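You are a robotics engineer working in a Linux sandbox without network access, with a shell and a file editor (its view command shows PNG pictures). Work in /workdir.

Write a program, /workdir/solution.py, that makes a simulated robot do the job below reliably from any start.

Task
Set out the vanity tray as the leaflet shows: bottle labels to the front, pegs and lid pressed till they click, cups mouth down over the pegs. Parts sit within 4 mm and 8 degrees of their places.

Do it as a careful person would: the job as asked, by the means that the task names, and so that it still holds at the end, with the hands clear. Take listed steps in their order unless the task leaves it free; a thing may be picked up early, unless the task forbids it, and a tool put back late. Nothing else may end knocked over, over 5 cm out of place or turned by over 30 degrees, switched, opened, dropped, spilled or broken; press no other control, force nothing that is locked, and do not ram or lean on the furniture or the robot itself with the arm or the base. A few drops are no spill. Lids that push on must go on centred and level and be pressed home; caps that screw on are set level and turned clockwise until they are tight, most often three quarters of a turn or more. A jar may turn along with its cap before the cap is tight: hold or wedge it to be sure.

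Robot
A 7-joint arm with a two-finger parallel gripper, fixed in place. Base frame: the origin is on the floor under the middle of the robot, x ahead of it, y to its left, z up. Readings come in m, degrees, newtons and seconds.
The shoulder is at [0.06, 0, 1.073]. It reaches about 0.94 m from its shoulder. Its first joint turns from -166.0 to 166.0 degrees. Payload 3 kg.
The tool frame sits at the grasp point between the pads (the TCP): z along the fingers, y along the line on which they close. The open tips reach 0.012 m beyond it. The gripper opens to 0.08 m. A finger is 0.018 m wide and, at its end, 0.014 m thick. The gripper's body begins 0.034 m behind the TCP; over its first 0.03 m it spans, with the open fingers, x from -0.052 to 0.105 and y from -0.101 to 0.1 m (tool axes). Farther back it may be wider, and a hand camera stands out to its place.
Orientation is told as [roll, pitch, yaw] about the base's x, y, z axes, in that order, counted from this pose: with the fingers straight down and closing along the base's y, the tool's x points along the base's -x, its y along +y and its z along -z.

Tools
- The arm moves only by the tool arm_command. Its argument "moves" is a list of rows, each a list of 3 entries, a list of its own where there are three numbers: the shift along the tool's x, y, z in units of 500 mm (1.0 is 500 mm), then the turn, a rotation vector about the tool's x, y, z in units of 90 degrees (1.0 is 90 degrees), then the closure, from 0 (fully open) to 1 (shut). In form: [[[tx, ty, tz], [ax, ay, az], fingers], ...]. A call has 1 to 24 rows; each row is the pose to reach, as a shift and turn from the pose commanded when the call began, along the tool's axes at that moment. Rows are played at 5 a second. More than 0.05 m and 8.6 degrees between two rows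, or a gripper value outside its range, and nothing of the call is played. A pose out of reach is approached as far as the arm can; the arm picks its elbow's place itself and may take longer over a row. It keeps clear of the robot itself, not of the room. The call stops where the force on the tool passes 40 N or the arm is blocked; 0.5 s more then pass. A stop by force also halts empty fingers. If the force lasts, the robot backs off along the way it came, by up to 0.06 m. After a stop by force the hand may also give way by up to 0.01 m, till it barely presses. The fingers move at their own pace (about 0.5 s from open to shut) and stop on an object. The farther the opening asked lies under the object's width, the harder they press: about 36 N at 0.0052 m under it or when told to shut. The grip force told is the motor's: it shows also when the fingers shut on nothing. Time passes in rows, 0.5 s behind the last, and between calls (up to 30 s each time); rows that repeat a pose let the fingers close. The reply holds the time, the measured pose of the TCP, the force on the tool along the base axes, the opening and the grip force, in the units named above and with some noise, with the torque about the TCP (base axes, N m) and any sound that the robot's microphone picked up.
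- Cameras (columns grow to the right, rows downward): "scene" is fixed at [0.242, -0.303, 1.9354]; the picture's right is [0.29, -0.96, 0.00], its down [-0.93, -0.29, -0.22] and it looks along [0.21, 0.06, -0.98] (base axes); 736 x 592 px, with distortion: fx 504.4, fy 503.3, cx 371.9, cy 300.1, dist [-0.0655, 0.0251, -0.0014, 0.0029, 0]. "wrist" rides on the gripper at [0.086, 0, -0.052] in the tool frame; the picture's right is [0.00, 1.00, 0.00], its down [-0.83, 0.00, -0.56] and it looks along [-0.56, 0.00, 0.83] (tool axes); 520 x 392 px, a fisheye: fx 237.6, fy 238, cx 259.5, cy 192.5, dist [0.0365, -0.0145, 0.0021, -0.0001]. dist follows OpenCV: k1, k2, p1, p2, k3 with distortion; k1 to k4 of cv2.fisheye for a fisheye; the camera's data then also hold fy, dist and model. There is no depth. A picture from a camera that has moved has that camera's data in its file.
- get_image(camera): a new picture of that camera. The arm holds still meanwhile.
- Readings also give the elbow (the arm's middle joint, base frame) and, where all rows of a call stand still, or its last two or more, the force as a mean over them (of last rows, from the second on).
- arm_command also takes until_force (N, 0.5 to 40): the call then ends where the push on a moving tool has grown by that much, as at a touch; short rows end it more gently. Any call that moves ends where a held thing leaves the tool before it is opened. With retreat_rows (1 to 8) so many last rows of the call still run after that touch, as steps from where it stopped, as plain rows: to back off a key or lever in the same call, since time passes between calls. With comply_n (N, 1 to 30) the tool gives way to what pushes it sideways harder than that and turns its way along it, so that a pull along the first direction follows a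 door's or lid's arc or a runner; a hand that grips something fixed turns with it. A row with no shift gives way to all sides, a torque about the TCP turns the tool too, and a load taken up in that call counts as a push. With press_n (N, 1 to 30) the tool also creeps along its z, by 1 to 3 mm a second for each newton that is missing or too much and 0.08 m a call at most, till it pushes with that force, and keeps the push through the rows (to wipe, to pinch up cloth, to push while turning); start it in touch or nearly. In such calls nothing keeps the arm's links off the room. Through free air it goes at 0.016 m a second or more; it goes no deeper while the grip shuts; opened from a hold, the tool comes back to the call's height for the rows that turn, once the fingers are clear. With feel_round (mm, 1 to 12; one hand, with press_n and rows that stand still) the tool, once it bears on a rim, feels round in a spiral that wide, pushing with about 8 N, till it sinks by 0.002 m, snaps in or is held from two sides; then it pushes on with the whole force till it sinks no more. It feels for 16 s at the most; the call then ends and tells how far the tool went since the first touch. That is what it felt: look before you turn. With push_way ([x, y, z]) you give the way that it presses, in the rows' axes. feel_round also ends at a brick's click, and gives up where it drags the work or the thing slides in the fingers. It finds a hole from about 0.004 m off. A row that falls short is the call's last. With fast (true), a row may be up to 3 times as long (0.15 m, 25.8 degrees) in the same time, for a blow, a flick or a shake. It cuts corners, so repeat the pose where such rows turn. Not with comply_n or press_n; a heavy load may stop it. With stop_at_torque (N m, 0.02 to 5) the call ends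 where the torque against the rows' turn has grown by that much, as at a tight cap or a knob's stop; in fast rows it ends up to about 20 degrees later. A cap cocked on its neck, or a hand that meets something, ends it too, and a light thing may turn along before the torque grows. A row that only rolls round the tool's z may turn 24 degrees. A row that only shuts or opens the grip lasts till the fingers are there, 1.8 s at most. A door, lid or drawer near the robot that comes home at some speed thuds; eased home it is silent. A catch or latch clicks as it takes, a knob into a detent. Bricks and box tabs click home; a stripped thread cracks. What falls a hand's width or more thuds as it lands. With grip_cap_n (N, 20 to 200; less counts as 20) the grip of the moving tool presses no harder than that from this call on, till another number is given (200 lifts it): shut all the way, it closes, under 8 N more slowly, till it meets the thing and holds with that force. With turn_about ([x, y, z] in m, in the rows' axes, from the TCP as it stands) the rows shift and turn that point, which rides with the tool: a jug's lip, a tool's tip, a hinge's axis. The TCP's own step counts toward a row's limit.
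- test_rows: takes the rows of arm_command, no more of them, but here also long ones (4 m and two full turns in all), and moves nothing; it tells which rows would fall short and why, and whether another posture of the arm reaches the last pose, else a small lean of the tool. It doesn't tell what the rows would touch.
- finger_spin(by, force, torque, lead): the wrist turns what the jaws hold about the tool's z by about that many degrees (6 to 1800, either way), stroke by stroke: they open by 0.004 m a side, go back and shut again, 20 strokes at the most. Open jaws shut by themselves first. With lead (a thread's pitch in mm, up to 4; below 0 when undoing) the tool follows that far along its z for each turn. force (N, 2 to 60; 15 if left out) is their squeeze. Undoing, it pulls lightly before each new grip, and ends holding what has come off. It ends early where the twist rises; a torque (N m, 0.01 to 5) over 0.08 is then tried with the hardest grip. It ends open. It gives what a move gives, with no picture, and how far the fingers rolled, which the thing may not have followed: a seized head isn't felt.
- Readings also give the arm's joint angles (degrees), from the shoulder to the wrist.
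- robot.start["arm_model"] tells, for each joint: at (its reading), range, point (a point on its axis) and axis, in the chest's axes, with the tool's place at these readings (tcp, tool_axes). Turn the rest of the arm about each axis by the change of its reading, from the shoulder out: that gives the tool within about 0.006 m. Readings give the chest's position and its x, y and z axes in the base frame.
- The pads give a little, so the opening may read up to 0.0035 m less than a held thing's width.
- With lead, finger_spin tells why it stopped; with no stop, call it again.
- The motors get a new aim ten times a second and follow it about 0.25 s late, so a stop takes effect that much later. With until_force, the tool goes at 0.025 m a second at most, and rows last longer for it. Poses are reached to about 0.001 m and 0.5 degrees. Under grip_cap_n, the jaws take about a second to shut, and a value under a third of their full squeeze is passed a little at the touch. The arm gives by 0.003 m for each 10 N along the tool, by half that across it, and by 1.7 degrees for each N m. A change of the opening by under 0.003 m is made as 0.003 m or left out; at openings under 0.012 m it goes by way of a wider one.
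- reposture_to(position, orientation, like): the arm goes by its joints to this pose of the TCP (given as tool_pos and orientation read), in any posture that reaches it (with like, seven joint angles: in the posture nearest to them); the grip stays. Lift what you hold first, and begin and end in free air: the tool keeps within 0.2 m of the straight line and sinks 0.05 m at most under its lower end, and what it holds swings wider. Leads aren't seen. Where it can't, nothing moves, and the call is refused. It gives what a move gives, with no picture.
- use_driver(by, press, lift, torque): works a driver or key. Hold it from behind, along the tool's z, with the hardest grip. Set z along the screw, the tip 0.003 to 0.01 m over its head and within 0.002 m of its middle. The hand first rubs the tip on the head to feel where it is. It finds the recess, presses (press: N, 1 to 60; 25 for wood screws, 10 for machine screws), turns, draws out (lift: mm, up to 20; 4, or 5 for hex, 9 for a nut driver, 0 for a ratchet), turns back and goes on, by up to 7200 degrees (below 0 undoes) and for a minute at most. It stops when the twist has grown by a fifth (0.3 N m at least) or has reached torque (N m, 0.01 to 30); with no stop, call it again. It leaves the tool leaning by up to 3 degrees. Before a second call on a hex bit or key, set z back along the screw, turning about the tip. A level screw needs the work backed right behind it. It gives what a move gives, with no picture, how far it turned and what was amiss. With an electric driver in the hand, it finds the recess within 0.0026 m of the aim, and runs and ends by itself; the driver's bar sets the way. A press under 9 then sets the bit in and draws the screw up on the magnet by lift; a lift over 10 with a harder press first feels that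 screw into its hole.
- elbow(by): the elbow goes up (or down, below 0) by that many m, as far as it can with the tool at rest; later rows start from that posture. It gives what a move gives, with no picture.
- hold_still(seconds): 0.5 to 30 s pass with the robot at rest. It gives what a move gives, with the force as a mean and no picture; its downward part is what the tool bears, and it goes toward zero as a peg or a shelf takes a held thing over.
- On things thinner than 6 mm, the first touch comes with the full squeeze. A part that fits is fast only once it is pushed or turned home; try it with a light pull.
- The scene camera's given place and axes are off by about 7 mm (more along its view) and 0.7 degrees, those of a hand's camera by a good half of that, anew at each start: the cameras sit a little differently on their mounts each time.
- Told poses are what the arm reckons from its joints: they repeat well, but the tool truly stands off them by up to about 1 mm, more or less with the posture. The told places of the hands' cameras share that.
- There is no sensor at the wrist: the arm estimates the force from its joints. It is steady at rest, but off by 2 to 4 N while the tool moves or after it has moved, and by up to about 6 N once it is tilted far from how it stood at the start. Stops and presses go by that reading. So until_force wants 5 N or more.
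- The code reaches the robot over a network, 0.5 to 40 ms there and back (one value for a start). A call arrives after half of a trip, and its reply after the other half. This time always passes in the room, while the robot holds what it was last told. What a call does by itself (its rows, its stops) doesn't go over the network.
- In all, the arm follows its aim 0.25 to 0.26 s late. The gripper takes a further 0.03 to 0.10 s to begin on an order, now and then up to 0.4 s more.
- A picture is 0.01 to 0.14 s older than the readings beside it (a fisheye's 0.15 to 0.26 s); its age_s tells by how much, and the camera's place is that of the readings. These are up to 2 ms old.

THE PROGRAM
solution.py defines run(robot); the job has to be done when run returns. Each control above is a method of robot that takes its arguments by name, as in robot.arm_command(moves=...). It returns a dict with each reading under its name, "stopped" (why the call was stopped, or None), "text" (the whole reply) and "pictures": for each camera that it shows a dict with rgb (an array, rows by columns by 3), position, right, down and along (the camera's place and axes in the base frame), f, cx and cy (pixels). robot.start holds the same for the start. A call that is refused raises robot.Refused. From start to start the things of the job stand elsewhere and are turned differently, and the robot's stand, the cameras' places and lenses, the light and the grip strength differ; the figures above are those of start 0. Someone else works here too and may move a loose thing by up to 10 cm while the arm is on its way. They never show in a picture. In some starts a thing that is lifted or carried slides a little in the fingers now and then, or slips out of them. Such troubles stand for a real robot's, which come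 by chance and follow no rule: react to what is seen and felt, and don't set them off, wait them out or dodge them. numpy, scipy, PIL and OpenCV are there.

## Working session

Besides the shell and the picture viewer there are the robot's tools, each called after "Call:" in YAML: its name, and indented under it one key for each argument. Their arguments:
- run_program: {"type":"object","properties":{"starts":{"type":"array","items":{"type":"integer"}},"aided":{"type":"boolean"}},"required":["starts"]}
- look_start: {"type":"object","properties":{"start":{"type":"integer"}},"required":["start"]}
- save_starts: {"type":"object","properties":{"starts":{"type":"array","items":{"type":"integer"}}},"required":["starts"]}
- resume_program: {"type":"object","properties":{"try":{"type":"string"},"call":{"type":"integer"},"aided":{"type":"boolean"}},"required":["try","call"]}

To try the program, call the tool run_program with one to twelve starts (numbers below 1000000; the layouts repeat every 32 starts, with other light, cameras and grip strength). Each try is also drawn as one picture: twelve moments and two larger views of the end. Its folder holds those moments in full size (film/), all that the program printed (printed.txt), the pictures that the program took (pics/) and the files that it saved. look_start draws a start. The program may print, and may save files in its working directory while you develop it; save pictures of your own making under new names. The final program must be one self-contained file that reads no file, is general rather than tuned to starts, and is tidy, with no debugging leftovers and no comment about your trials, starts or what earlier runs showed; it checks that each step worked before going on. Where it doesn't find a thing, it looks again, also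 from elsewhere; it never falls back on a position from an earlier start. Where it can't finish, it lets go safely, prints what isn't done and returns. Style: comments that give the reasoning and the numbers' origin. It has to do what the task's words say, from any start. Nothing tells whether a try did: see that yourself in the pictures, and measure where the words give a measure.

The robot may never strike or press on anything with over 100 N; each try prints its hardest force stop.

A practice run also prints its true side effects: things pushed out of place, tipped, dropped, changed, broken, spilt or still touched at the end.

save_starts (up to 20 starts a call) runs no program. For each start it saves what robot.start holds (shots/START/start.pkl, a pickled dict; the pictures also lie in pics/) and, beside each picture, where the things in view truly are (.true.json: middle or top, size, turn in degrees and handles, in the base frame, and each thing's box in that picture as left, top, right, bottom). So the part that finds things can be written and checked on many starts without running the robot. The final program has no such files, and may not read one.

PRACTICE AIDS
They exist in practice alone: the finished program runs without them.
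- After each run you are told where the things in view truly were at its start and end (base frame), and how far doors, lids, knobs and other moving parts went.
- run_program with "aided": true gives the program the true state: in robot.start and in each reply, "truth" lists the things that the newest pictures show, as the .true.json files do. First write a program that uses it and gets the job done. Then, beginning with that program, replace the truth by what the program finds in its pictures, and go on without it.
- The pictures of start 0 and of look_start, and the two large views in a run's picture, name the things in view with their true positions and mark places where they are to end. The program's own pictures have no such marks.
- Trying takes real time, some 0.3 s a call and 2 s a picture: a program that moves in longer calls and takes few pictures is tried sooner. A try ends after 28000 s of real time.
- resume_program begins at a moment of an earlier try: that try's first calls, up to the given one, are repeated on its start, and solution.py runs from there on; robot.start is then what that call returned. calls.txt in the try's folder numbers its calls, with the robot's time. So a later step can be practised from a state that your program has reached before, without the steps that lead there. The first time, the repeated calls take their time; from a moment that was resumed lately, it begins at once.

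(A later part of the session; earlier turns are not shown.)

```bash
cd /workdir && cat src/g_job.py
```

```text
# ----------------------------------------------------------------------------------------------
# The job
# ----------------------------------------------------------------------------------------------

@dataclass
class Load:
    """The part in the fingers."""
    thing: Thing
    grip: Grip
    pose: np.ndarray    # in the tool frame
    width: float        # the opening that was read once it was gripped
    origin: Place
    taken_at: np.ndarray

    @property
    def edge_on(self):
        """Whether the camera sees no more of it than a thin edge."""
        return self.grip.hold.width < 5

    def skin(self):
        return transform(self.pose, self.thing.kind.shape.skin(7 * MM))

    def as_seen(self, step):
        """Its pose in the tool frame after a shift and a turn, and wider between the pads by a share."""
        squash = (self.width / MM + 1) / self.grip.hold.width if self.thing.kind.dent else 1
        return stepped(step) @ np.diag([1, squash + step[6], 1, 1]) @ self.pose

    def fit(self, views, others, reaches, start=(0, 0, 0), slack=1.0):
        """Fits it to pictures: (support, pose). It starts so far (mm) along the pads and down
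        between them, and turned by so many degrees."""
        kind = self.thing.kind
        along, sink, turn = start
        slack = max(slack, 3 * lying(self.origin.pose))     # the tips' mere corners hold it less firmly
        start = np.array([*(along * MM * np.eye(3)[0] - sink * MM * views[0].tool[2, :3]), 0, turn * DEG, 0, 0])
        # The pads give a little. What is held by one end droops, and what came out of a holder may
        # have leant in it. Rounded edges make it look narrower, which must not pass for distance.
        sigma = [0.8 * MM * slack, 0.4 * MM, 0.6 * MM * slack, (1 if self.grip.hold.x else 0.3) * DEG,
                 (0.8 if self.thing.home else 0.4) * DEG * slack, 0.3 * DEG,
                 (2 if kind.dent else 0.5) * MM / np.ptp(transform(self.pose, kind.shape.corners())[:, 1])]
        fit = fit_edges(kind.shape, lambda step: [(view, view.camera, view.tool @ self.as_seen(start + step))
                                                  for view in views], sigma, reaches, others)
        return fit.support, stepped(start + fit.step) @ self.pose

    def fit_slid(self, views, others, alongs=(0,), sinks=(0,), turns=(0,), slack=3):
        """The best fit among these ways in which it can have slid between the pads."""
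        return max((self.fit(views, others, (4, 3, 2, 2), start, slack) for start in product(alongs, sinks, turns)),
                   key=lambda fit: fit[0])


SINKS = range(0, 24, 4)     # mm; a part that has slid farther is no longer between the pads
# The pockets leave about 1 mm of play. A part that lands on the rim twice is tried off by so many
# millimetres along the pads, where the pictures tell least, and across them.
TRIES = [(0, 0), (0, 0), (-1.4, 0), (1.4, 0), (0, -1.4), (0, 1.4), (-2.7, 0), (2.7, 0),
         (-1, -1), (1, 1), (1, -1), (-1, 1), (0, -2.7), (0, 2.7), (-4, 0), (4, 0)]


class Job:
    def __init__(self, robot):
        self.arm = Arm(robot)
        self.world = World()
        self.load = None
        self.astray = []        # things that are not where they were thought to be
        self.cleared = []       # things that only seemed so, for the way the hand looked at them

    # Getting about ---------------------------------------------------------------------------

    def check_load(self, look=False):
        """Raises trouble if the fingers have lost their load."""
        arm, load = self.arm, self.load
        if load is None:
            return
        if load.thing.kind.dent:    # so light a grip hardly shows in the readings
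            there = (not (look or arm.alarmed)
                     or load.fit_slid([arm.look()], self.world.obstacles(), sinks=SINKS)[0] > 0.35)
        else:
            there = arm.width > 0.6 * load.width and arm.state["gripper_force"] > 5
        if not there:
            # It has fallen to the counter, or on to what stands there, somewhere under the hand.
            T = arm.tool @ load.pose
            self.world.put(load.thing, upright(*T[:2, 3], self.world.counter, yaw_of(T)))
            self.load = self.world.carried = None
            load.thing.label = 0
            self.astray.append(load.thing)
            raise Trouble(f"the {load.thing.name} slipped out of the fingers")

    def move(self, poses, **options):
        arm = self.arm
        for _ in range(3):
            arrived = arm.follow(poses, **options)
            self.check_load()
            if arrived:
                return
            if arm.state["stopped"] and not arm.alarmed:
                break
            poses = poses[np.argmin([gap(arm.tool, T)[0] for T in poses]):]
        else:
            self.untwist()
        raise Trouble(f"the arm did not get there ({arm.state['stopped'] or 'out of reach'})")

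    def untwist(self):
        """A wrist that has passed through straight can end up turned over, and stuck at the end of
        its range. It takes a wide swing of the hand to right it, so that is done high over everything."""
        arm = self.arm
        arm.follow([arm.raised(max(self.world.counter + 0.3 - arm.tool[2, 3], 0))], stride=0.02)
        bearing = arm.chain.polar(arm.tool[:3, 3])[0]
        high = pose(arm.chain.shoulder + [0.5 * np.cos(bearing), 0.5 * np.sin(bearing), 0.1], tool_axes(bearing))
        arm.reposture(high, arm.chain.solve(high[None])[0][0])
        note("   untwisted", arm.state["joint angles"])
        self.check_load()

    def route(self, goal):
        """A way to the goal. A load is carried low, so as not to fall far. The empty hand goes high
        if it can, over things that someone may have moved meanwhile."""
        arm, terrain = self.arm, self.world.terrain()
        skin = gripper_skin(max(arm.width, arm.opening))
        if self.load:
            return plan_route(arm.chain, terrain, arm.tool, arm.joints, goal, np.vstack([skin, self.load.skin()]))
        return (plan_route(arm.chain, terrain, arm.tool, arm.joints, goal, skin, goal[2, 3])
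                or plan_route(arm.chain, terrain, arm.tool, arm.joints, goal, skin))

    def travel(self, goal):
        route = self.route(goal)
        if route is None:
            raise Trouble("there is no way to get there")
        self.move(route[:-1])
        self.arm.tidy_posture()     # here it still has room all round
        self.check_load()
        if gap(self.arm.aimed, goal)[0] > 3 * MM:
            self.move([goal])

    def fly(self, position, yaw, tilt):
        """Takes a picture from high over everything; yaw counts from the bearing."""
        arm = self.arm
        bearing, radius = arm.chain.polar(np.array(position))
        for radius in np.clip(radius, 0.40, 0.74) + np.array([0, -0.05, 0.05, -0.1, 0.1, -0.16]):
            place = arm.chain.shoulder[:2] + radius * np.array([np.cos(bearing), np.sin(bearing)])
            route = self.route(pose([*place, position[2]], tool_axes(bearing + yaw * DEG, tilt * DEG)))
            if route:
                arm.follow(route)
                arm.tidy_posture()
                break
        return arm.look()

    def lower(self, goal, marks=(), force=6):
        """Goes straight down to the goal till it touches; tells how far it stopped short.

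        A stop takes effect a quarter of a second late, so it crawls near the marks: the heights
        over the goal at which a touch is to be expected."""
        arm, marks = self.arm, list(marks)
        for _ in range(5):
            before, heights = arm.tool, [max(arm.aimed[2, 3] - goal[2, 3], MM)]
            while heights[-1] > 0:
                near = any(-3 * MM < heights[-1] - mark < 6 * MM for mark in marks)
                heights.append(max(heights[-1] - (1.2 if near else 4) * MM, 0))
            arrived = arm.follow([shifted(goal, height * UP) for height in heights[1:]], until_force=force)
            self.check_load()
            # The force reading jumps by some newtons as the arm sets off, so a stop is a touch
            # only if a second try gets no farther.
            if arrived or before[2, 3] - arm.tool[2, 3] < 0.8 * MM:
                break
            marks.append(arm.tool[2, 3] - goal[2, 3])
        short = arm.tool[2, 3] - goal[2, 3]
        if arrived and short > MM:      # it bears too lightly for a stop, but would jolt as the fingers open
            arm.follow([arm.raised(short)])
        return short

    # Surveying -------------------------------------------------------------------------------

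    def find_tray(self):
        self.arm.follow([self.arm.raised(1.12 - self.arm.tool[2, 3])])
        tray = self.world.tray
        for bearing in np.radians([20, -20, 55, -55, 0]):
            out = np.array([np.cos(bearing), np.sin(bearing)])
            view = self.fly((*(self.arm.chain.shoulder[:2] + 0.52 * out), 1.14), 0, -10)
            search = Search([view], upright(*0.5 * out, COUNTER, bearing), (1.0, 1.2), 5 * MM)
            for T in search.candidates(tray, 3):
                T, fit = fit_pose(TRAY.shape, T, [view], [0.01, 0.01, 0.01, 0.01, 0.01, 0.05], (5, 3, 2))
                if fit.support > 0.6 and fit.count > 250:
                    tray.pose = upright(*T[:2, 3], COUNTER, yaw_of(T))
                    return view
        raise Trouble("the tray is nowhere to be seen")

    def calibrate(self, views, doubt):
        """Finds how the hand camera really sits, and the tray, from pictures taken all round it.
        The camera is turned about the pads, and shifted by about doubt at most."""
        def placing(step):
            mount = pose(PAD_TIPS) @ stepped(step) @ pose(-PAD_TIPS) @ self.arm.mount
            return [(view, view.tool @ mount, nudged(start, step[6:])) for view in views]

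        start = self.world.tray.pose
        sigma = [doubt] * 3 + [0.5 * DEG] * 3 + [0.01, 0.01, 2 * MM, 0, 0, 2 * DEG]     # the tray lies flat
        fit = fit_edges(TRAY.shape, placing, sigma, (12, 9, 6, 4, 3, 2, 2))
        for view, camera, tray in placing(fit.step):
            view.camera = camera
        self.arm.mount = inverse(view.tool) @ camera
        self.world.tray.pose, self.world.counter = tray, tray[2, 3]
        note("calibrated", round(fit.support, 3), 1000 * (place_by_pads(views) - self.arm.mount[:3, 3]))

    def sweep(self, turn=0, height=0.34):
        """Pictures of the counter all round the tray."""
        stations = [(0.44, 0, 175, -22), (0.22, 0.02, 175, -22), (-0.2, 0.1, 175, -22), (-0.42, 0.08, 175, -22),
                    (-0.44, -0.12, 0, -15), (-0.22, -0.16, 0, -15), (0.2, -0.16, 0, -15), (0.44, -0.14, 0, -15)]
        return [self.fly(transform(self.world.tray.pose, (x, y, height)), yaw + turn, tilt)
                for x, y, yaw, tilt in stations]

    def survey(self):
        world = self.world
        views = [self.find_tray()]
        over = transform(world.tray.pose, (0, -0.04, 0.29))
        views += [self.fly(over, yaw, tilt) for yaw, tilt in ((-85, 0), (0, 18), (0, -25), (90, 0), (175, 0))]
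        self.calibrate(views, 5 * MM)
        # From afar a shift of the camera looks much like a turn; the pads, close by, tell them apart.
        self.arm.mount[:3, 3] = place_by_pads(views)
        self.calibrate(views, 0)
        views += self.sweep()
        world.take_stock(views)
        if len(world.standing()) < len(world.things):
            world.take_stock(views + self.sweep(turn=-80, height=0.31))
        corners = np.vstack([transform(T, shape.corners()) for shape, T in world.obstacles()])
        world.extent = Delaunay(corners[corners[:, 2] < world.counter + 5 * MM, :2])

    def look_round(self, thing, near):
        """Seeks a thing about this pose, from two sides or four: (sighting, pictures)."""
        views = []
        for yaws in ((0, 180), (90, -90)):
            views += [self.fly((*thing.kind.middle(near)[:2], self.world.counter + 0.29), yaw, -22) for yaw in yaws]
            sighting = self.world.search_round(thing, near, views)
            note(f"   relocate {thing.name} {sighting.rating:.2f}", sighting.pose is not None and (sighting.pose[:3, 3] - near[:3, 3]) * 1000, 0 if sighting.pose is None else round(lean_of(sighting.pose) / DEG))
            # What lies may be propped on something, which takes pictures from all sides to tell.
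            if sighting.rating > (SURE if sighting.host else PLAIN) and lean_of(sighting.pose) < 5 * DEG:
                break
        return sighting, views

    def seek(self, thing):
        """Looks for a thing that is not where it was: near there, and unless it is plain to see
        there, all over the counter. If it is nowhere, it is left without a pose."""
        world, near, best, views = self.world, thing.pose, Sighting(), []
        if near is None and thing.home and world.home(thing).host.pose is not None:
            near = world.home(thing).pose
        if near is not None:
            best, views = self.look_round(thing, near)
        if best.rating < (SURE if best.host else PLAIN):
            search = world.whole_counter(views + self.sweep(-40, 0.31), thing, *world.contents(thing))
            afar = world.search_for(thing, search, groups=3)
            note(f"   afar {afar.rating:.2f}")
            promising = afar.rating > max(best.rating - 0.1, GONE)
            if promising and (best.rating < SURE or gap(afar.pose, best.pose)[0] > 0.1):
                best, views = max((best, views), self.look_round(thing, afar.pose), key=lambda pair: pair[0].rating)
        if best.rating > SURE:
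            world.accept(thing, best, views)
        else:
            world.forget(thing)

    # Taking ----------------------------------------------------------------------------------

    def approach(self, move):
        """Comes down over the part; tells whether all is still as the move was planned for."""
        thing, world, arm, planned = move.thing, self.world, self.arm, move.thing.pose
        arm.opening = move.grip.opening
        hover = over(thing, planned @ move.grip.tool, arm.opening)
        high = shifted(hover, max(world.counter + 0.24 - hover[2, 3], 0.03) * UP)
        views = []
        if self.route(high):
            self.travel(high)
            views.append(arm.look())
            loose = [other for other in world.standing(*self.cleared) if not other.host]
            self.astray += world.missing(loose, views[0])
            if self.astray:
                return False
            if len(world.standing()) < len(world.things):   # what has not been found may be in the way
                self.descend(hover)
            else:
                self.move([hover], stride=0.02)
        else:
            self.travel(hover)
        views.append(arm.look())
        # It may have been moved since the first picture.
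        latest = world.refine(thing, thing.pose, views[-1:])[1]
        note(f"  latest {latest:.2f}")
        if latest < FOUND and not thing.host and thing not in self.cleared:
< truncated lines 283-360 >
...ver(thing, arm.aimed, grip.opening)], stride=0.012)

    # Setting down ----------------------------------------------------------------------------

    def aim(self, place):
        """The tool's pose that has the part at the place."""
        return place.pose @ inverse(self.load.pose)

    def clear_of(self, tool, room):
        """The tool raised till the part that it holds is so far over all that is under it."""
        headroom = self.world.terrain().headroom(transform(tool, self.load.skin()), 2)
        return shifted(tool, (room - headroom) * UP)

    def feel_foot(self, place):
        """Finds by touch how far the part has slid, by setting it on the rim beside its place."""
        arm, load = self.arm, self.load
        on_rim = shifted(self.aim(place), place.depth * UP)
        # Off to the side of a pad, the push can't turn it between the pads.
        sides = np.sign([-load.pose[1, 3]]) if load.grip.hold.x else (1, -1)
        tools = np.array([shifted(on_rim, side * off * MM * unit(on_rim[:3, 1] * [1, 1, 0]))
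                          for off in (7, 4) for side in sides])
        margins = self.world.terrain().margin(carried(tools, gripper_skin(arm.width)))
        beside = tools[np.minimum(margins, 4).argmax()]
        self.move([shifted(beside, (arm.tool[2, 3] - beside[2, 3]) * UP)])
        sunk = self.lower(shifted(beside, -0.012 * UP), marks=np.arange(0, 0.04, 0.006)) - 0.012
        note("  felt", round(1000 * sunk, 1), _n())
        self.move([arm.raised(0.008)])
        if abs(sunk) > 2.5 * MM:
            load.pose = inverse(arm.tool) @ shifted(arm.tool @ load.pose, -sunk * UP)

    def gauge(self, place, views, landed, feel):
        """Finds how the part sits in the fingers now, and how a bottle's label faces in them."""
        load, others = self.load, self.world.obstacles()
        kind, sinks = load.thing.kind, SINKS
        before = load.pose  # dev

        def compare():
            still = load.fit(views, others, (3, 2, 2))
            moved = load.fit_slid(views, others, (0, -5, 5) if landed else (0,), sinks)
            return still, moved, abs(views[0].tool[2] @ (moved[1] - still[1])[:, 3]) > 3 * MM

        (support, held), (rival, slid), sunk = compare()
        note(f"  gauge {support:.2f}", 1000 * (held - before)[:3, 3], f"slid {rival:.2f}", 1000 * (slid - before)[:3, 3], _n())
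        if rival < 0.35:
            self.check_load(look=True)
        # Rims behind the part can pass for its own edges, so it takes a touch to prove that it has sunk.
        if place.snug(kind) and (feel or sunk and rival > support + 0.15):
            self.feel_foot(place)
            sinks = (0,)
            (support, held), (rival, slid), sunk = compare()
        if rival > support + (0.25 if sunk else 0.04):
            support, held = rival, slid
        # What was picked up askew, or has landed on a rim, may have turned between the pads.
        askew = lean_of(load.origin.pose) > 5 * DEG
        if askew or landed:
            rival, turned = load.fit_slid(views, others, sinks=(0,) if support > 0.45 else sinks,
                                          turns=(0, -3, 3, -7, 7, -12, 12), slack=2)
            note(f"  refit {support:.2f} turned {rival:.2f}", 1000 * (turned - load.pose)[:3, 3], round(gap(turned, load.pose)[1] / DEG))
            held = turned if rival > support + (0.1 if askew else 0.2) else held
        load.pose = held
        if kind is BOTTLE and not lying(load.origin.pose):
            turn = label_turn(load.thing, [(view, view.tool @ held) for view in views], others)
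            note("  label", turn and round(turn / DEG))
            if turn is not None:
                load.pose, load.thing.label = held @ upright(0, 0, 0, turn), 1e3 * np.abs(wrap(ROUND_ABOUT))
            elif place.host:
                load.thing.label = 0
                raise Trouble("its label is not where it seemed to be")

    def line_up(self, place, landed, feel):
        """Looks at the part and its place from two heights over it, and corrects for both."""
        arm, world, load, views = self.arm, self.world, self.load, []
        for room in (0.04, 0.02):
            self.move([self.clear_of(self.aim(place), room)], stride=0.02)
            views.append(arm.look())
        if not load.edge_on:
            self.gauge(place, views, landed, feel)
        elif place.host:    # it hardly shows against the tray
            self.feel_foot(place)
        if place.host:
            for view in views:
                view.own.append((load.thing.kind.shape, view.tool @ load.pose))
            world.realign(place.host, views)
        if world.terrain().headroom(transform(self.aim(place), gripper_skin(load.grip.opening)), 0) < -2 * MM:
            raise Trouble("held as it is now, it leaves the hand no room")

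    def insert(self, place, offset):
        """Lowers the part at its place, off by so much; tells how high it stuck, or 0 if it is in."""
        arm, load = self.arm, self.load
        home = shifted(self.aim(place), offset)
        start = shifted(home, (place.depth + 6 * MM) * UP)
        self.move([shifted(start, max(arm.tool[2, 3] - start[2, 3], 0) * UP)], stride=0.012)
        arm.clicked = False
        height = self.lower(shifted(home, -3 * MM * UP), marks=(place.depth + 3 * MM, 3 * MM)) - 3 * MM
        # If the floor does not come, the part has been pushed up in the fingers. But a cup is held
        # too lightly for the floor to be felt.
        if height < -2.4 * MM and not load.thing.kind.dent:
            height = self.lower(shifted(home, -0.013 * UP), marks=(0.004, 0.01)) - 0.013
        note("  lowered", 1000 * offset[:2], 1000 * (arm.tool - home)[:3, 3], "of", place.depth * 1000, arm.state["ft_force"], _n())
        if not (load.thing.clicks and place.host and place.host.name == load.thing.seat[0]):
            low, high = (-0.012, 3 * MM) if place.snug(load.thing.kind) else (-np.inf, 0.022)
            return 0 if low < height <= high else height
        if not arm.clicked:
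            # The arm gives by some millimetres for each 10 N, so it is sent well past the seat.
            arm.follow([arm.raised(-0.022)], stride=1.1 * MM, until_force=22)
            note("  pushed", arm.clicked, 1000 * (arm.tool - home)[:3, 3], arm.state["ft_force"])
        if not arm.clicked:
            arm.feel_round(force=25, spiral=5)
            note("  pressed", arm.clicked, 1000 * (arm.tool - home)[:3, 3], arm.state["ft_force"], arm.state["stopped"])
        return 0 if arm.clicked else max(height, place.depth)

    def prop(self):
        """Leans the sign on the back wall of its slot; tells its pose there.

        Upright on its thin foot it tips at the least jolt, by the 10 degrees that the slot allows."""
        arm, load = self.arm, self.load
        rim = pose((0, 0, load.thing.depth * MM))
        leaning = arm.tool @ load.pose @ rim @ stepped([0, 1.8 * MM, 0, -2 * DEG, 0, 0]) @ inverse(rim)
        tool = leaning @ inverse(load.pose)
        self.move([arm.raised(2 * MM), shifted(tool, 2 * MM * UP)], stride=2 * MM)
        self.lower(shifted(tool, -2 * MM * UP), marks=(2 * MM,))
        return leaning

    def release(self, T):
        """Lets go of the part, which is now at T, and lifts the hand off it."""
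        load, arm = self.load, self.arm
        self.world.put(load.thing, T)
        self.load = self.world.carried = None
        arm.set_opening(load.grip.opening)
        back = drawn_back(arm.aimed)
        self.move([back] * (back is not arm.aimed) + [over(load.thing, back, arm.opening)], stride=0.012)

    def set_down(self, place):
        thing, arm = self.load.thing, self.arm
        if not place.host:      # it sits a little off in the fingers, which may take another turn of the hand
            middle = thing.kind.middle(place.pose)
            options = (Place(swung(place.pose, middle, turn * DEG)) for turn in (0, 10, -10, 20, -20))
            place = next((each for each in options if self.route(self.clear_of(self.aim(each), 0.04))), place)
        self.travel(self.clear_of(self.aim(place), 0.04))
        offsets = np.pad(TRIES, ((0, 0), (0, 1))) @ rotation(tool_angles(arm.tool)[0] * UP).T * MM
        height = 0
        for count, offset in enumerate(offsets if place.snug(thing.kind) else offsets[:1]):
            # If it was not the rim that stopped it, it has slid in the fingers.
            slid = count > 0 and abs(height - place.depth) > 3 * MM
            if slid or count in (0, 1, 4, 10):
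                self.line_up(place, landed=count > 0, feel=slid)
            height = self.insert(place, offset)
            if not height:
                break
            over_rim = self.aim(place)[2, 3] + place.depth + 6 * MM
            self.move([arm.raised(max(over_rim - arm.tool[2, 3], 6 * MM))], stride=0.012)
        else:
            raise Trouble(f"the {thing.name} does not go in")
        thing.host, thing.clicked = place.host, arm.clicked
        self.release(self.prop() if thing.kind is SIGN and place.host else place.pose)
        self.confirm(thing, place)

    def confirm(self, thing, place):
        """Looks whether the part has stayed as it was set; if it seems not, from other sides too."""
        world, views = self.world, [self.arm.look()]
        for yaw in (90, -90, None):
            T, rating = (world.pinpoint(thing, views) if thing.kind is SOAP
                         else world.remeasure(thing, views, 1.5 * MM))
            askew, rival = world.best(thing, caught(thing.kind, place), views, 1.5 * MM)
            note(f"  after {rating:.2f} rival {rival:.2f}", 1000 * (T[:3, 3] - place.pose[:3, 3]), round(gap(T, place.pose)[1] / DEG, 1))
            if rating > max(rival + 0.06, FOUND) and gap(T, place.pose)[1] < 5 * DEG or yaw is None:
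                break
            views.append(self.fly(place.pose[:3, 3] + 0.25 * UP, yaw, -22))
        if thing.kind is BOTTLE and place.host:
            turn = label_turn(thing, [(views[0], T)], world.obstacles(thing))
            note("  label after", turn and round(turn / DEG))
            if turn and abs(turn) > 9 * DEG:    # from up here it is read to within 6 degrees
                T = T @ upright(0, 0, 0, turn)
        world.put(thing, askew if rival > rating + 0.1 else T)
        if max(rating, rival) > GONE:
            world.check_seat(thing)
        else:
            self.astray.append(thing)

    def recover(self):
        """After trouble: puts back what is still in the fingers, and lifts the hand clear."""
        if self.load:
            load = self.load
            # Back where it was; on the counter, so turned that the hand is as it was when it took it.
            back = load.taken_at @ load.pose
            back = back if lying(back) else upright(*load.origin.pose[:3, 3], yaw_of(back))
            try:
                self.set_down(load.origin if load.origin.host else Place(back))
            except Trouble as trouble:
                print(f"While putting the {load.thing.name} back: {trouble}.")
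        self.let_go()

    def let_go(self):
        """Lowers what is in the fingers on to whatever is under it, opens, and lifts the hand clear."""
        arm, world = self.arm, self.world
        if self.load:
            thing = self.load.thing
            try:
                self.lower(arm.raised(world.counter - transform(arm.tool, self.load.skin())[:, 2].min()))
                self.astray.append(thing)
                self.release(arm.tool @ self.load.pose)
            except Trouble as trouble:
                print(f"While letting go of the {thing.name}: {trouble}.")
        arm.set_opening(min(max(arm.opening, arm.width + 8 * MM), FULL_OPENING))
        arm.follow([arm.raised(max(world.counter + 0.22 - arm.tool[2, 3], 0))], stride=0.02)

    # The whole -------------------------------------------------------------------------------

    def round_up(self):
        """Finds the things that have gone astray, holders first, since their contents go with them."""
        astray, self.astray = self.astray, []
        astray += [thing.host for thing in astray if not thing.seated and thing.host is not self.world.tray]
        for thing in self.world.things.values():
            if thing in astray:
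                self.seek(thing)
                if thing.pose is not None:
                    self.cleared.append(thing)
                    self.world.check_seat(thing)

    def see_to(self, thing):
        """Gets one part into its seat."""
        troubles = 0
        for _ in range(16):
            move = NO_MOVE
            try:
                if thing.pose is None:
                    self.astray.append(thing)
                self.round_up()
                if thing.pose is None:
                    print(f"The {thing.name} is nowhere to be seen.")
                    note("TROUBLE lost", thing.name)
                    return
                if thing.seated or not self.world.ready_for(thing):
                    return
                move = next_move(self.arm, self.world, thing)
                if np.isinf(move.cost):
                    print(f"There is no way to take the {thing.name} and set it in.")
                    note("TROUBLE no way", thing.name)
                    return
                note(move.thing.name, "seat" if move.place.host else "SHOVE" if move.shove else "ASIDE", "cost %.1f" % move.cost, "w", move.grip.hold.width, (tool_angles(move.thing.pose @ move.grip.tool)[:2] / DEG).round(), "call", _n())
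                if not self.approach(move):
                    continue
                if move.shove:
                    self.shove(move)
                else:
                    self.take(move)
                    self.set_down(move.place)
            except Trouble as trouble:
                print(f"{thing.name}: {trouble}.")
                note("TROUBLE", trouble, _n())
                self.recover()
                if move.grip:
                    move.thing.failed += (move.grip,)
                troubles += 1
                if troubles == 5:
                    return

    def inspect(self):
        """Looks the tray over; what does not show in its seat any more is sought."""
        world = self.world
        for x in (-0.13, 0.13):
            view = self.fly(transform(world.tray.pose, (x, -0.03, 0.27)), 0, -5)
            self.astray += world.missing([thing for thing in world.standing() if thing.seated], view)
        self.round_up()

    def work(self):
        """Goes through the leaflet, and again for whatever is left."""
        self.survey()
        parts = [thing for thing in self.world.things.values() if thing.seat]
        for _ in range(3):
            for part in parts:
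                if not part.seated and self.world.ready_for(part):
                    part.failed = ()
                    self.see_to(part)
            self.inspect()
            if all(part.seated for part in parts):
                break
```

```bash
cd /workdir && grep -n -A32 "^soap" runs/041_start200/notes.txt | head -60; echo ------; head -70 runs/041_start203/notes.txt; echo -----; head -40 runs/041_start196/notes.txt
```

```text
161:soap ASIDE cost 6.7 w 54 [143. -24.] call 372
162-  latest 0.84
163-  hover 0.84 [-1.1  0.2 -0.1] -0.2
164-  closed w53.1 f29.4 s0.87 r0.83 [-0.1  0.2  0.1]
165-  gauge 0.90 [-0.  -0.2  0.2] slid 0.90 [-0.1 -0.2  0.2] 385
166-  lowered [0. 0.] [0.4 0.3 0.4] of 0 [-0.8, -0.9, 1.0] 388
167-  after 0.43 rival 0.00 [ 0.2 -0.6 -0.1] 0.3
168:soap seat cost 2.1 w 54 [-90.  16.] call 391
169-  latest 0.79
170-  hover 0.74 [ 0.4 -0.4  0.6] -0.4
171-  closed w53.1 f28.6 s0.83 r0.54 [-0.5  0.1  0.1]
172-   STOPPED stopped in row 15: the held thing left the tool; the commanded pose is call 401
173-TROUBLE the soap slipped out of the fingers 401
174-   relocate soap there 0.00
175-   search soap 0.00 1 0.00
176-   search soap 0.03 0 0.00
177-   search soap 0.06 2 -0.05
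178-   search soap 0.09 0 0.00
179-   search free -0.09
180-   relocate soap 0.00 [-27.6 -26.8   0. ] 0
181-   relocate soap there 0.02
182-   search soap 0.00 1 0.01
183-   search soap 0.03 0 0.00
184-   search soap 0.06 2 -0.05
185-   search soap 0.09 0 0.00
186-   search free -0.09
187-   relocate soap 0.01 [-15.8 -30.2  -0. ] 0
188-   search soap 0.00 1 0.00
189-   search soap 0.03 0 0.00
190-   search soap 0.06 2 -0.01
191-   afar 0.00
192-TROUBLE lost soap
193-shampoo seat cost 0.6 w 20 [-159.    8.] call 434
194-  latest 0.56
195-  hover 0.66 [-0.4 -0.4  0.4] 0.0
196-  closed w20.2 f28.9 s0.87 r0.84 [-0.1 -0.1 -0.4]
197-  gauge 0.88 [ 0.3 -0.1 -0. ] slid 0.89 [ 0.2 -0.1  0.1] 450
198-  label 0.0
199-  host tray [-0.3 -0.6 -0.1]
200-  lowered [0. 0.] [0.2 0.1 0.9] of 10.0 [-1.0, 0.3, 0.9] 453
------
calibrated 0.984 [-0.1 -0.   0.9]
calibrated 0.983 [-0.1 -0.   0.1]
   search rack 0.00 1 0.63
   search peg block 0.00 1 0.53
   search jar 0.00 1 0.42
   search lid 0.00 1 0.59
   search caddy 0.00 1 0.54
   black [96, -76, -11, 0]
   search yellow carton 0.00 1 0.88
   search pink carton 0.00 1 0.61
   search dispenser 0.00 1 0.44
   search soap 0.00 1 0.70
   search shampoo 0.00 1 0.72
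   search shower gel 0.00 1 0.51
   search body lotion 0.00 1 0.73
   search left cup 0.00 1 0.49
   search right cup 0.00 1 0.38
   search dish 0.00 1 0.65
   search conditioner 0.00 1 0.69
left peg seat cost 0.3 w 16 [10.  9.] call 33
  latest 0.60
  hover 0.43 [ 1.   0.3 -0.1] 0.0
  closed w14.9 f32.4 s0.80 r0.90 [-0.6 -0.1 -0.7]
  gauge 0.74 [-0.7  0.4  0.1] slid 0.73 [-0.8  0.4  0. ] 47
  host tray [ 0.5 -0.1  0. ]
   STOPPED stopped in row 7: the held thing left the tool; the commanded pose is  call 49
TROUBLE the left peg slipped out of the fingers 49
   relocate left peg there 0.00
   search left peg 0.00 1 0.26
   search left peg 0.03 1 0.00
   search left peg 0.06 4 0.42
   search left peg 0.09 12 0.27
   search free 0.41
   relocate left peg 0.42 [26.7 15.7 27.8] 90
   relocate left peg there 0.00
   search left peg 0.00 1 0.22
   search left peg 0.03 1 0.00
   search left peg 0.06 4 0.42
   search left peg 0.09 12 0.27
   search free 0.37
   relocate left peg 0.42 [26.3 15.  27.8] 90
   search left peg 0.00 1 0.14
   search left peg 0.03 1 -0.02
   search left peg 0.06 4 0.29
   afar 0.29
   ends [np.float32(213.57568), np.float32(197.21536)]
left peg seat cost 4.3 w 15.600068037695515 [144. -48.] call 84
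  latest 0.40
  hover 0.41 [ 1.6  0.4 -0. ] 0.0
  alike 81 81 77 0
  closed w15.2 f32.0 s0.38 r0.50 [-1.  -0.5  1. ]
  gauge 0.47 [-0.4  0.3  0.7] slid 0.43 [0.8 0.3 3.9] 99
  refit 0.47 turned 0.63 [-8.1 -0.3  5.6] 9
  host tray [-0.1  0.3  0.9]
  lowered [0. 0.] [-0.1  0.6  3.8] of 6.0 [-0.9, 1.0, 2.3] 102
  pushed False [3.8 2.7 0.8] [0.3, 1.5, 3.1]
  pressed False [ 6.   2.2 -0.2] [6.1, 7.3, 10.4] None
  gauge 0.39 [-1.3  0.   1.8] slid 0.52 [-7.2 -0.1  1.4] 109
  refit 0.39 turned 0.65 [-9.4  0.1  0.8] 11
  host tray [ 0.   0.  -0.3]
  lowered [0. 0.] [ 0.2 -0.3  4.7] of 6.0 [0.1, -0.4, 1.4] 112
  pushed False [ 1.8 -0.   4.8] [-2.3, -0.4, 1.8]
  pressed False [ 1.5 -1.1  1.7] [4.0, 7.2, 9.6] None
  lowered [1.2 0.7] [ 0.2 -0.1  4.8] of 6.0 [0.9, 0.2, 0.2] 118
  pushed False [1.7 0.6 4.3] [0.7, 1.4, 1.7]
  pressed False [5.1 1.3 0.8] [3.6, 5.7, 7.6] None
  lowered [-1.2 -0.7] [ 0.6 -0.   3.6] of 6.0 [0.6, 0.8, 1.6] 124
  pushed False [3.6 2.3 2.7] [0.3, 0.4, 1.8]
  pressed False [  3.8   9.8 -31.7] [0.6, 0.2, 3.1] stopped in row 24: it sank and bears again, or is held from two sides; the commanded pose is now the measured one
  gauge 0.23 [ 0.5 -0.1 -0.5] slid 0.22 [ 1.1 -0.2 -1. ] 131
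-----
calibrated 0.982 [-0.6  0.1 -0.5]
calibrated 0.982 [ 0.  -0.  -0.1]
   search rack 0.00 1 0.60
   search peg block 0.00 1 0.70
   search jar 0.00 1 0.46
   search lid 0.00 1 0.61
   search caddy 0.00 1 0.63
   black [130, -97, -26, 0]
   search yellow carton 0.00 1 0.86
   search pink carton 0.00 1 0.77
   search dispenser 0.00 1 0.57
   search soap 0.00 1 0.72
   search shampoo 0.00 1 0.69
   search shower gel 0.00 1 0.73
   search body lotion 0.00 1 0.77
   search left cup 0.00 1 0.68
   search right cup 0.00 1 0.63
   search dish 0.00 1 0.67
   search conditioner 0.00 1 0.73
left peg seat cost 0.0 w 16 [-114.    0.] call 34
  latest 0.46
  hover 0.50 [-1.2 -0.6  0.2] 0.0
  closed w15.1 f27.4 s0.83 r0.83 [-0.3 -0.2 -0.3]
   STOPPED stopped in row 4: the held thing left the tool; the commanded pose is  call 44
TROUBLE the left peg slipped out of the fingers 44
   HEARD thud, thud call 46
   relocate left peg there 0.00
   search left peg 0.00 1 0.03
   search left peg 0.03 1 0.00
   search left peg 0.06 4 -0.02
   search left peg 0.09 12 -0.05
   search free -0.04
   relocate left peg 0.04 [  2.  -44.7  13.8] 1
   relocate left peg there 0.00
   search left peg 0.00 1 0.03
   search left peg 0.03 1 0.00
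   search left peg 0.06 4 -0.03
   search left peg 0.09 12 -0.07
   search free -0.05
   relocate left peg 0.04 [  1.7 -44.3  13.8] 1
```

```bash
cd /workdir && sed -n 280,362p src/g_job.py
```

```text
        latest = world.refine(thing, thing.pose, views[-1:])[1]
        note(f"  latest {latest:.2f}")
        if latest < FOUND and not thing.host and thing not in self.cleared:
            self.astray.append(thing)
            return False
        if thing.kind is SIGN and thing.host:   # edge on it shows little; its slot tells more
            T, rating = world.refine(thing.host, thing.host.pose, views)
            note(f"  holder {rating:.2f}", 1000 * (T[:3, 3] - thing.host.pose[:3, 3]))
            if rating > FOUND:
                world.put(thing.host, T)
        T, rating = world.pinpoint(thing, views)
        note(f"  hover {rating:.2f}", 1000 * (T[:3, 3] - planned[:3, 3]), round(wrap(yaw_of(T) - yaw_of(planned)) / DEG, 1))
        doubles, others = thing.kind.doubles(T), world.obstacles(thing)
        counts = [sum(view.confirms(thing.kind.shape, each, others) for view in views) for each in doubles]
        if len(doubles) > 1: note(f"  alike {counts[0]:.0f} {max(counts):.0f} {np.median(counts):.0f}", np.argmax(counts))
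        if max(counts) > counts[0] + 8:
            T, rating = world.refine(thing, doubles[np.argmax(counts)], views)
        if rating >= FOUND:
            world.put(thing, T)
        elif thing not in self.cleared or rating < GONE:
            self.astray.append(thing)
            return False
        world.read_label(thing, views)
        distance, angle = gap(planned, thing.pose)
        return distance < 4 * MM and angle < 9 * DEG

    def descend(self, tool, feel=0.0):
        """Brings the empty hand straight down to this pose, or by up to feel farther, till it touches."""
        self.move([shifted(tool, (self.arm.tool[2, 3] - tool[2, 3]) * UP)])
        if self.lower(shifted(tool, -feel * UP), marks=[feel] * bool(feel), force=8) > 3 * MM + feel:
            raise Trouble("the hand met something on its way down")

    def take(self, move):
        thing, arm, grip, kind = move.thing, self.arm, move.grip, move.thing.kind
        tool = thing.pose @ grip.tool
        self.astray.append(thing)   # until it is in the fingers
        # For the edges of the thin sign, the tips must be right down on what it lies on.
        self.descend(tool, feel=3 * MM * (kind is SIGN and lying(thing.pose)))
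        if kind.dent:
            # The fingers overshoot on a soft wall and come back; the wall takes a second to follow.
            for _ in range(2):
                arm.set_opening((grip.hold.width - kind.dent) * MM)
                arm.rest(1)
        else:
            arm.set_opening(0, grip_cap_n=kind.squeeze)
            # The pads give, and so the opening reads up to 3.5 mm under the width.
            if not max(grip.hold.width - 5, 1) < arm.width / MM < grip.hold.width + 3:
                raise Trouble(f"the fingers did not close on the {thing.name}")
        self.astray.remove(thing)
        origin = Place(inverse(thing.host.pose) @ thing.pose, thing.host, 0.03) if thing.host else Place(thing.pose)
        # The pads have centred and squared it. Along them it is off by what the hand was off.
        miss = inverse(arm.tool) @ tool
        held = stepped([miss[0, 3], 0, miss[2, 3], 0, miss[0, 2], 0]) @ inverse(grip.tool)
        self.load = load = Load(thing, grip, held, arm.width, origin, arm.tool)
        self.world.carried = thing
        thing.host, thing.seated, thing.clicked = None, False, False
        before = load.pose  # dev
        views, others = [arm.look()], self.world.obstacles()
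        # A wide search would take one face of the thin sign for the other.
        support, held = load.fit(views, others, (2, 2, 2) if load.edge_on else (4, 3, 2, 2))
        rival, other = load.fit_slid(views, others, alongs=(-2.5, 2.5), slack=1)
        load.pose = other if rival > support + 0.15 and not load.edge_on else held
        note(f"  closed w{arm.width * 1000:.1f} f{arm.state['gripper_force']} s{support:.2f} r{rival:.2f}", 1000 * (load.pose - before)[:3, 3])

    def shove(self, move):
        """Pushes or turns a fallen part out of a tight corner, slowly, so that it does not roll on."""
        thing, arm, grip = move.thing, self.arm, move.grip
        start = thing.pose @ grip.tool
        shift = (move.place.pose @ grip.tool - start)[:3, 3]
        thing.failed += (grip,)     # it is not shoved the same way twice
        self.astray.append(thing)
        self.descend(start)
        self.world.put(thing, move.place.pose)
        if grip.opening:
            for opening in [*np.linspace(grip.opening, (grip.hold.width + 2) * MM, 5)[1:], grip.opening]:
                arm.set_opening(opening, grip_cap_n=20)
                note("  turned", arm.width)
        else:
            arm.follow([shifted(start, shift + RUN_UP * unit(shift))], stride=4 * MM, until_force=10)
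            note("  shoved", arm.state["stopped"], 1000 * (arm.tool - move.place.pose @ move.grip.tool)[:3, 3])
        self.move([over(thing, arm.aimed, grip.opening)], stride=0.012)

    # Setting down ----------------------------------------------------------------------------
```

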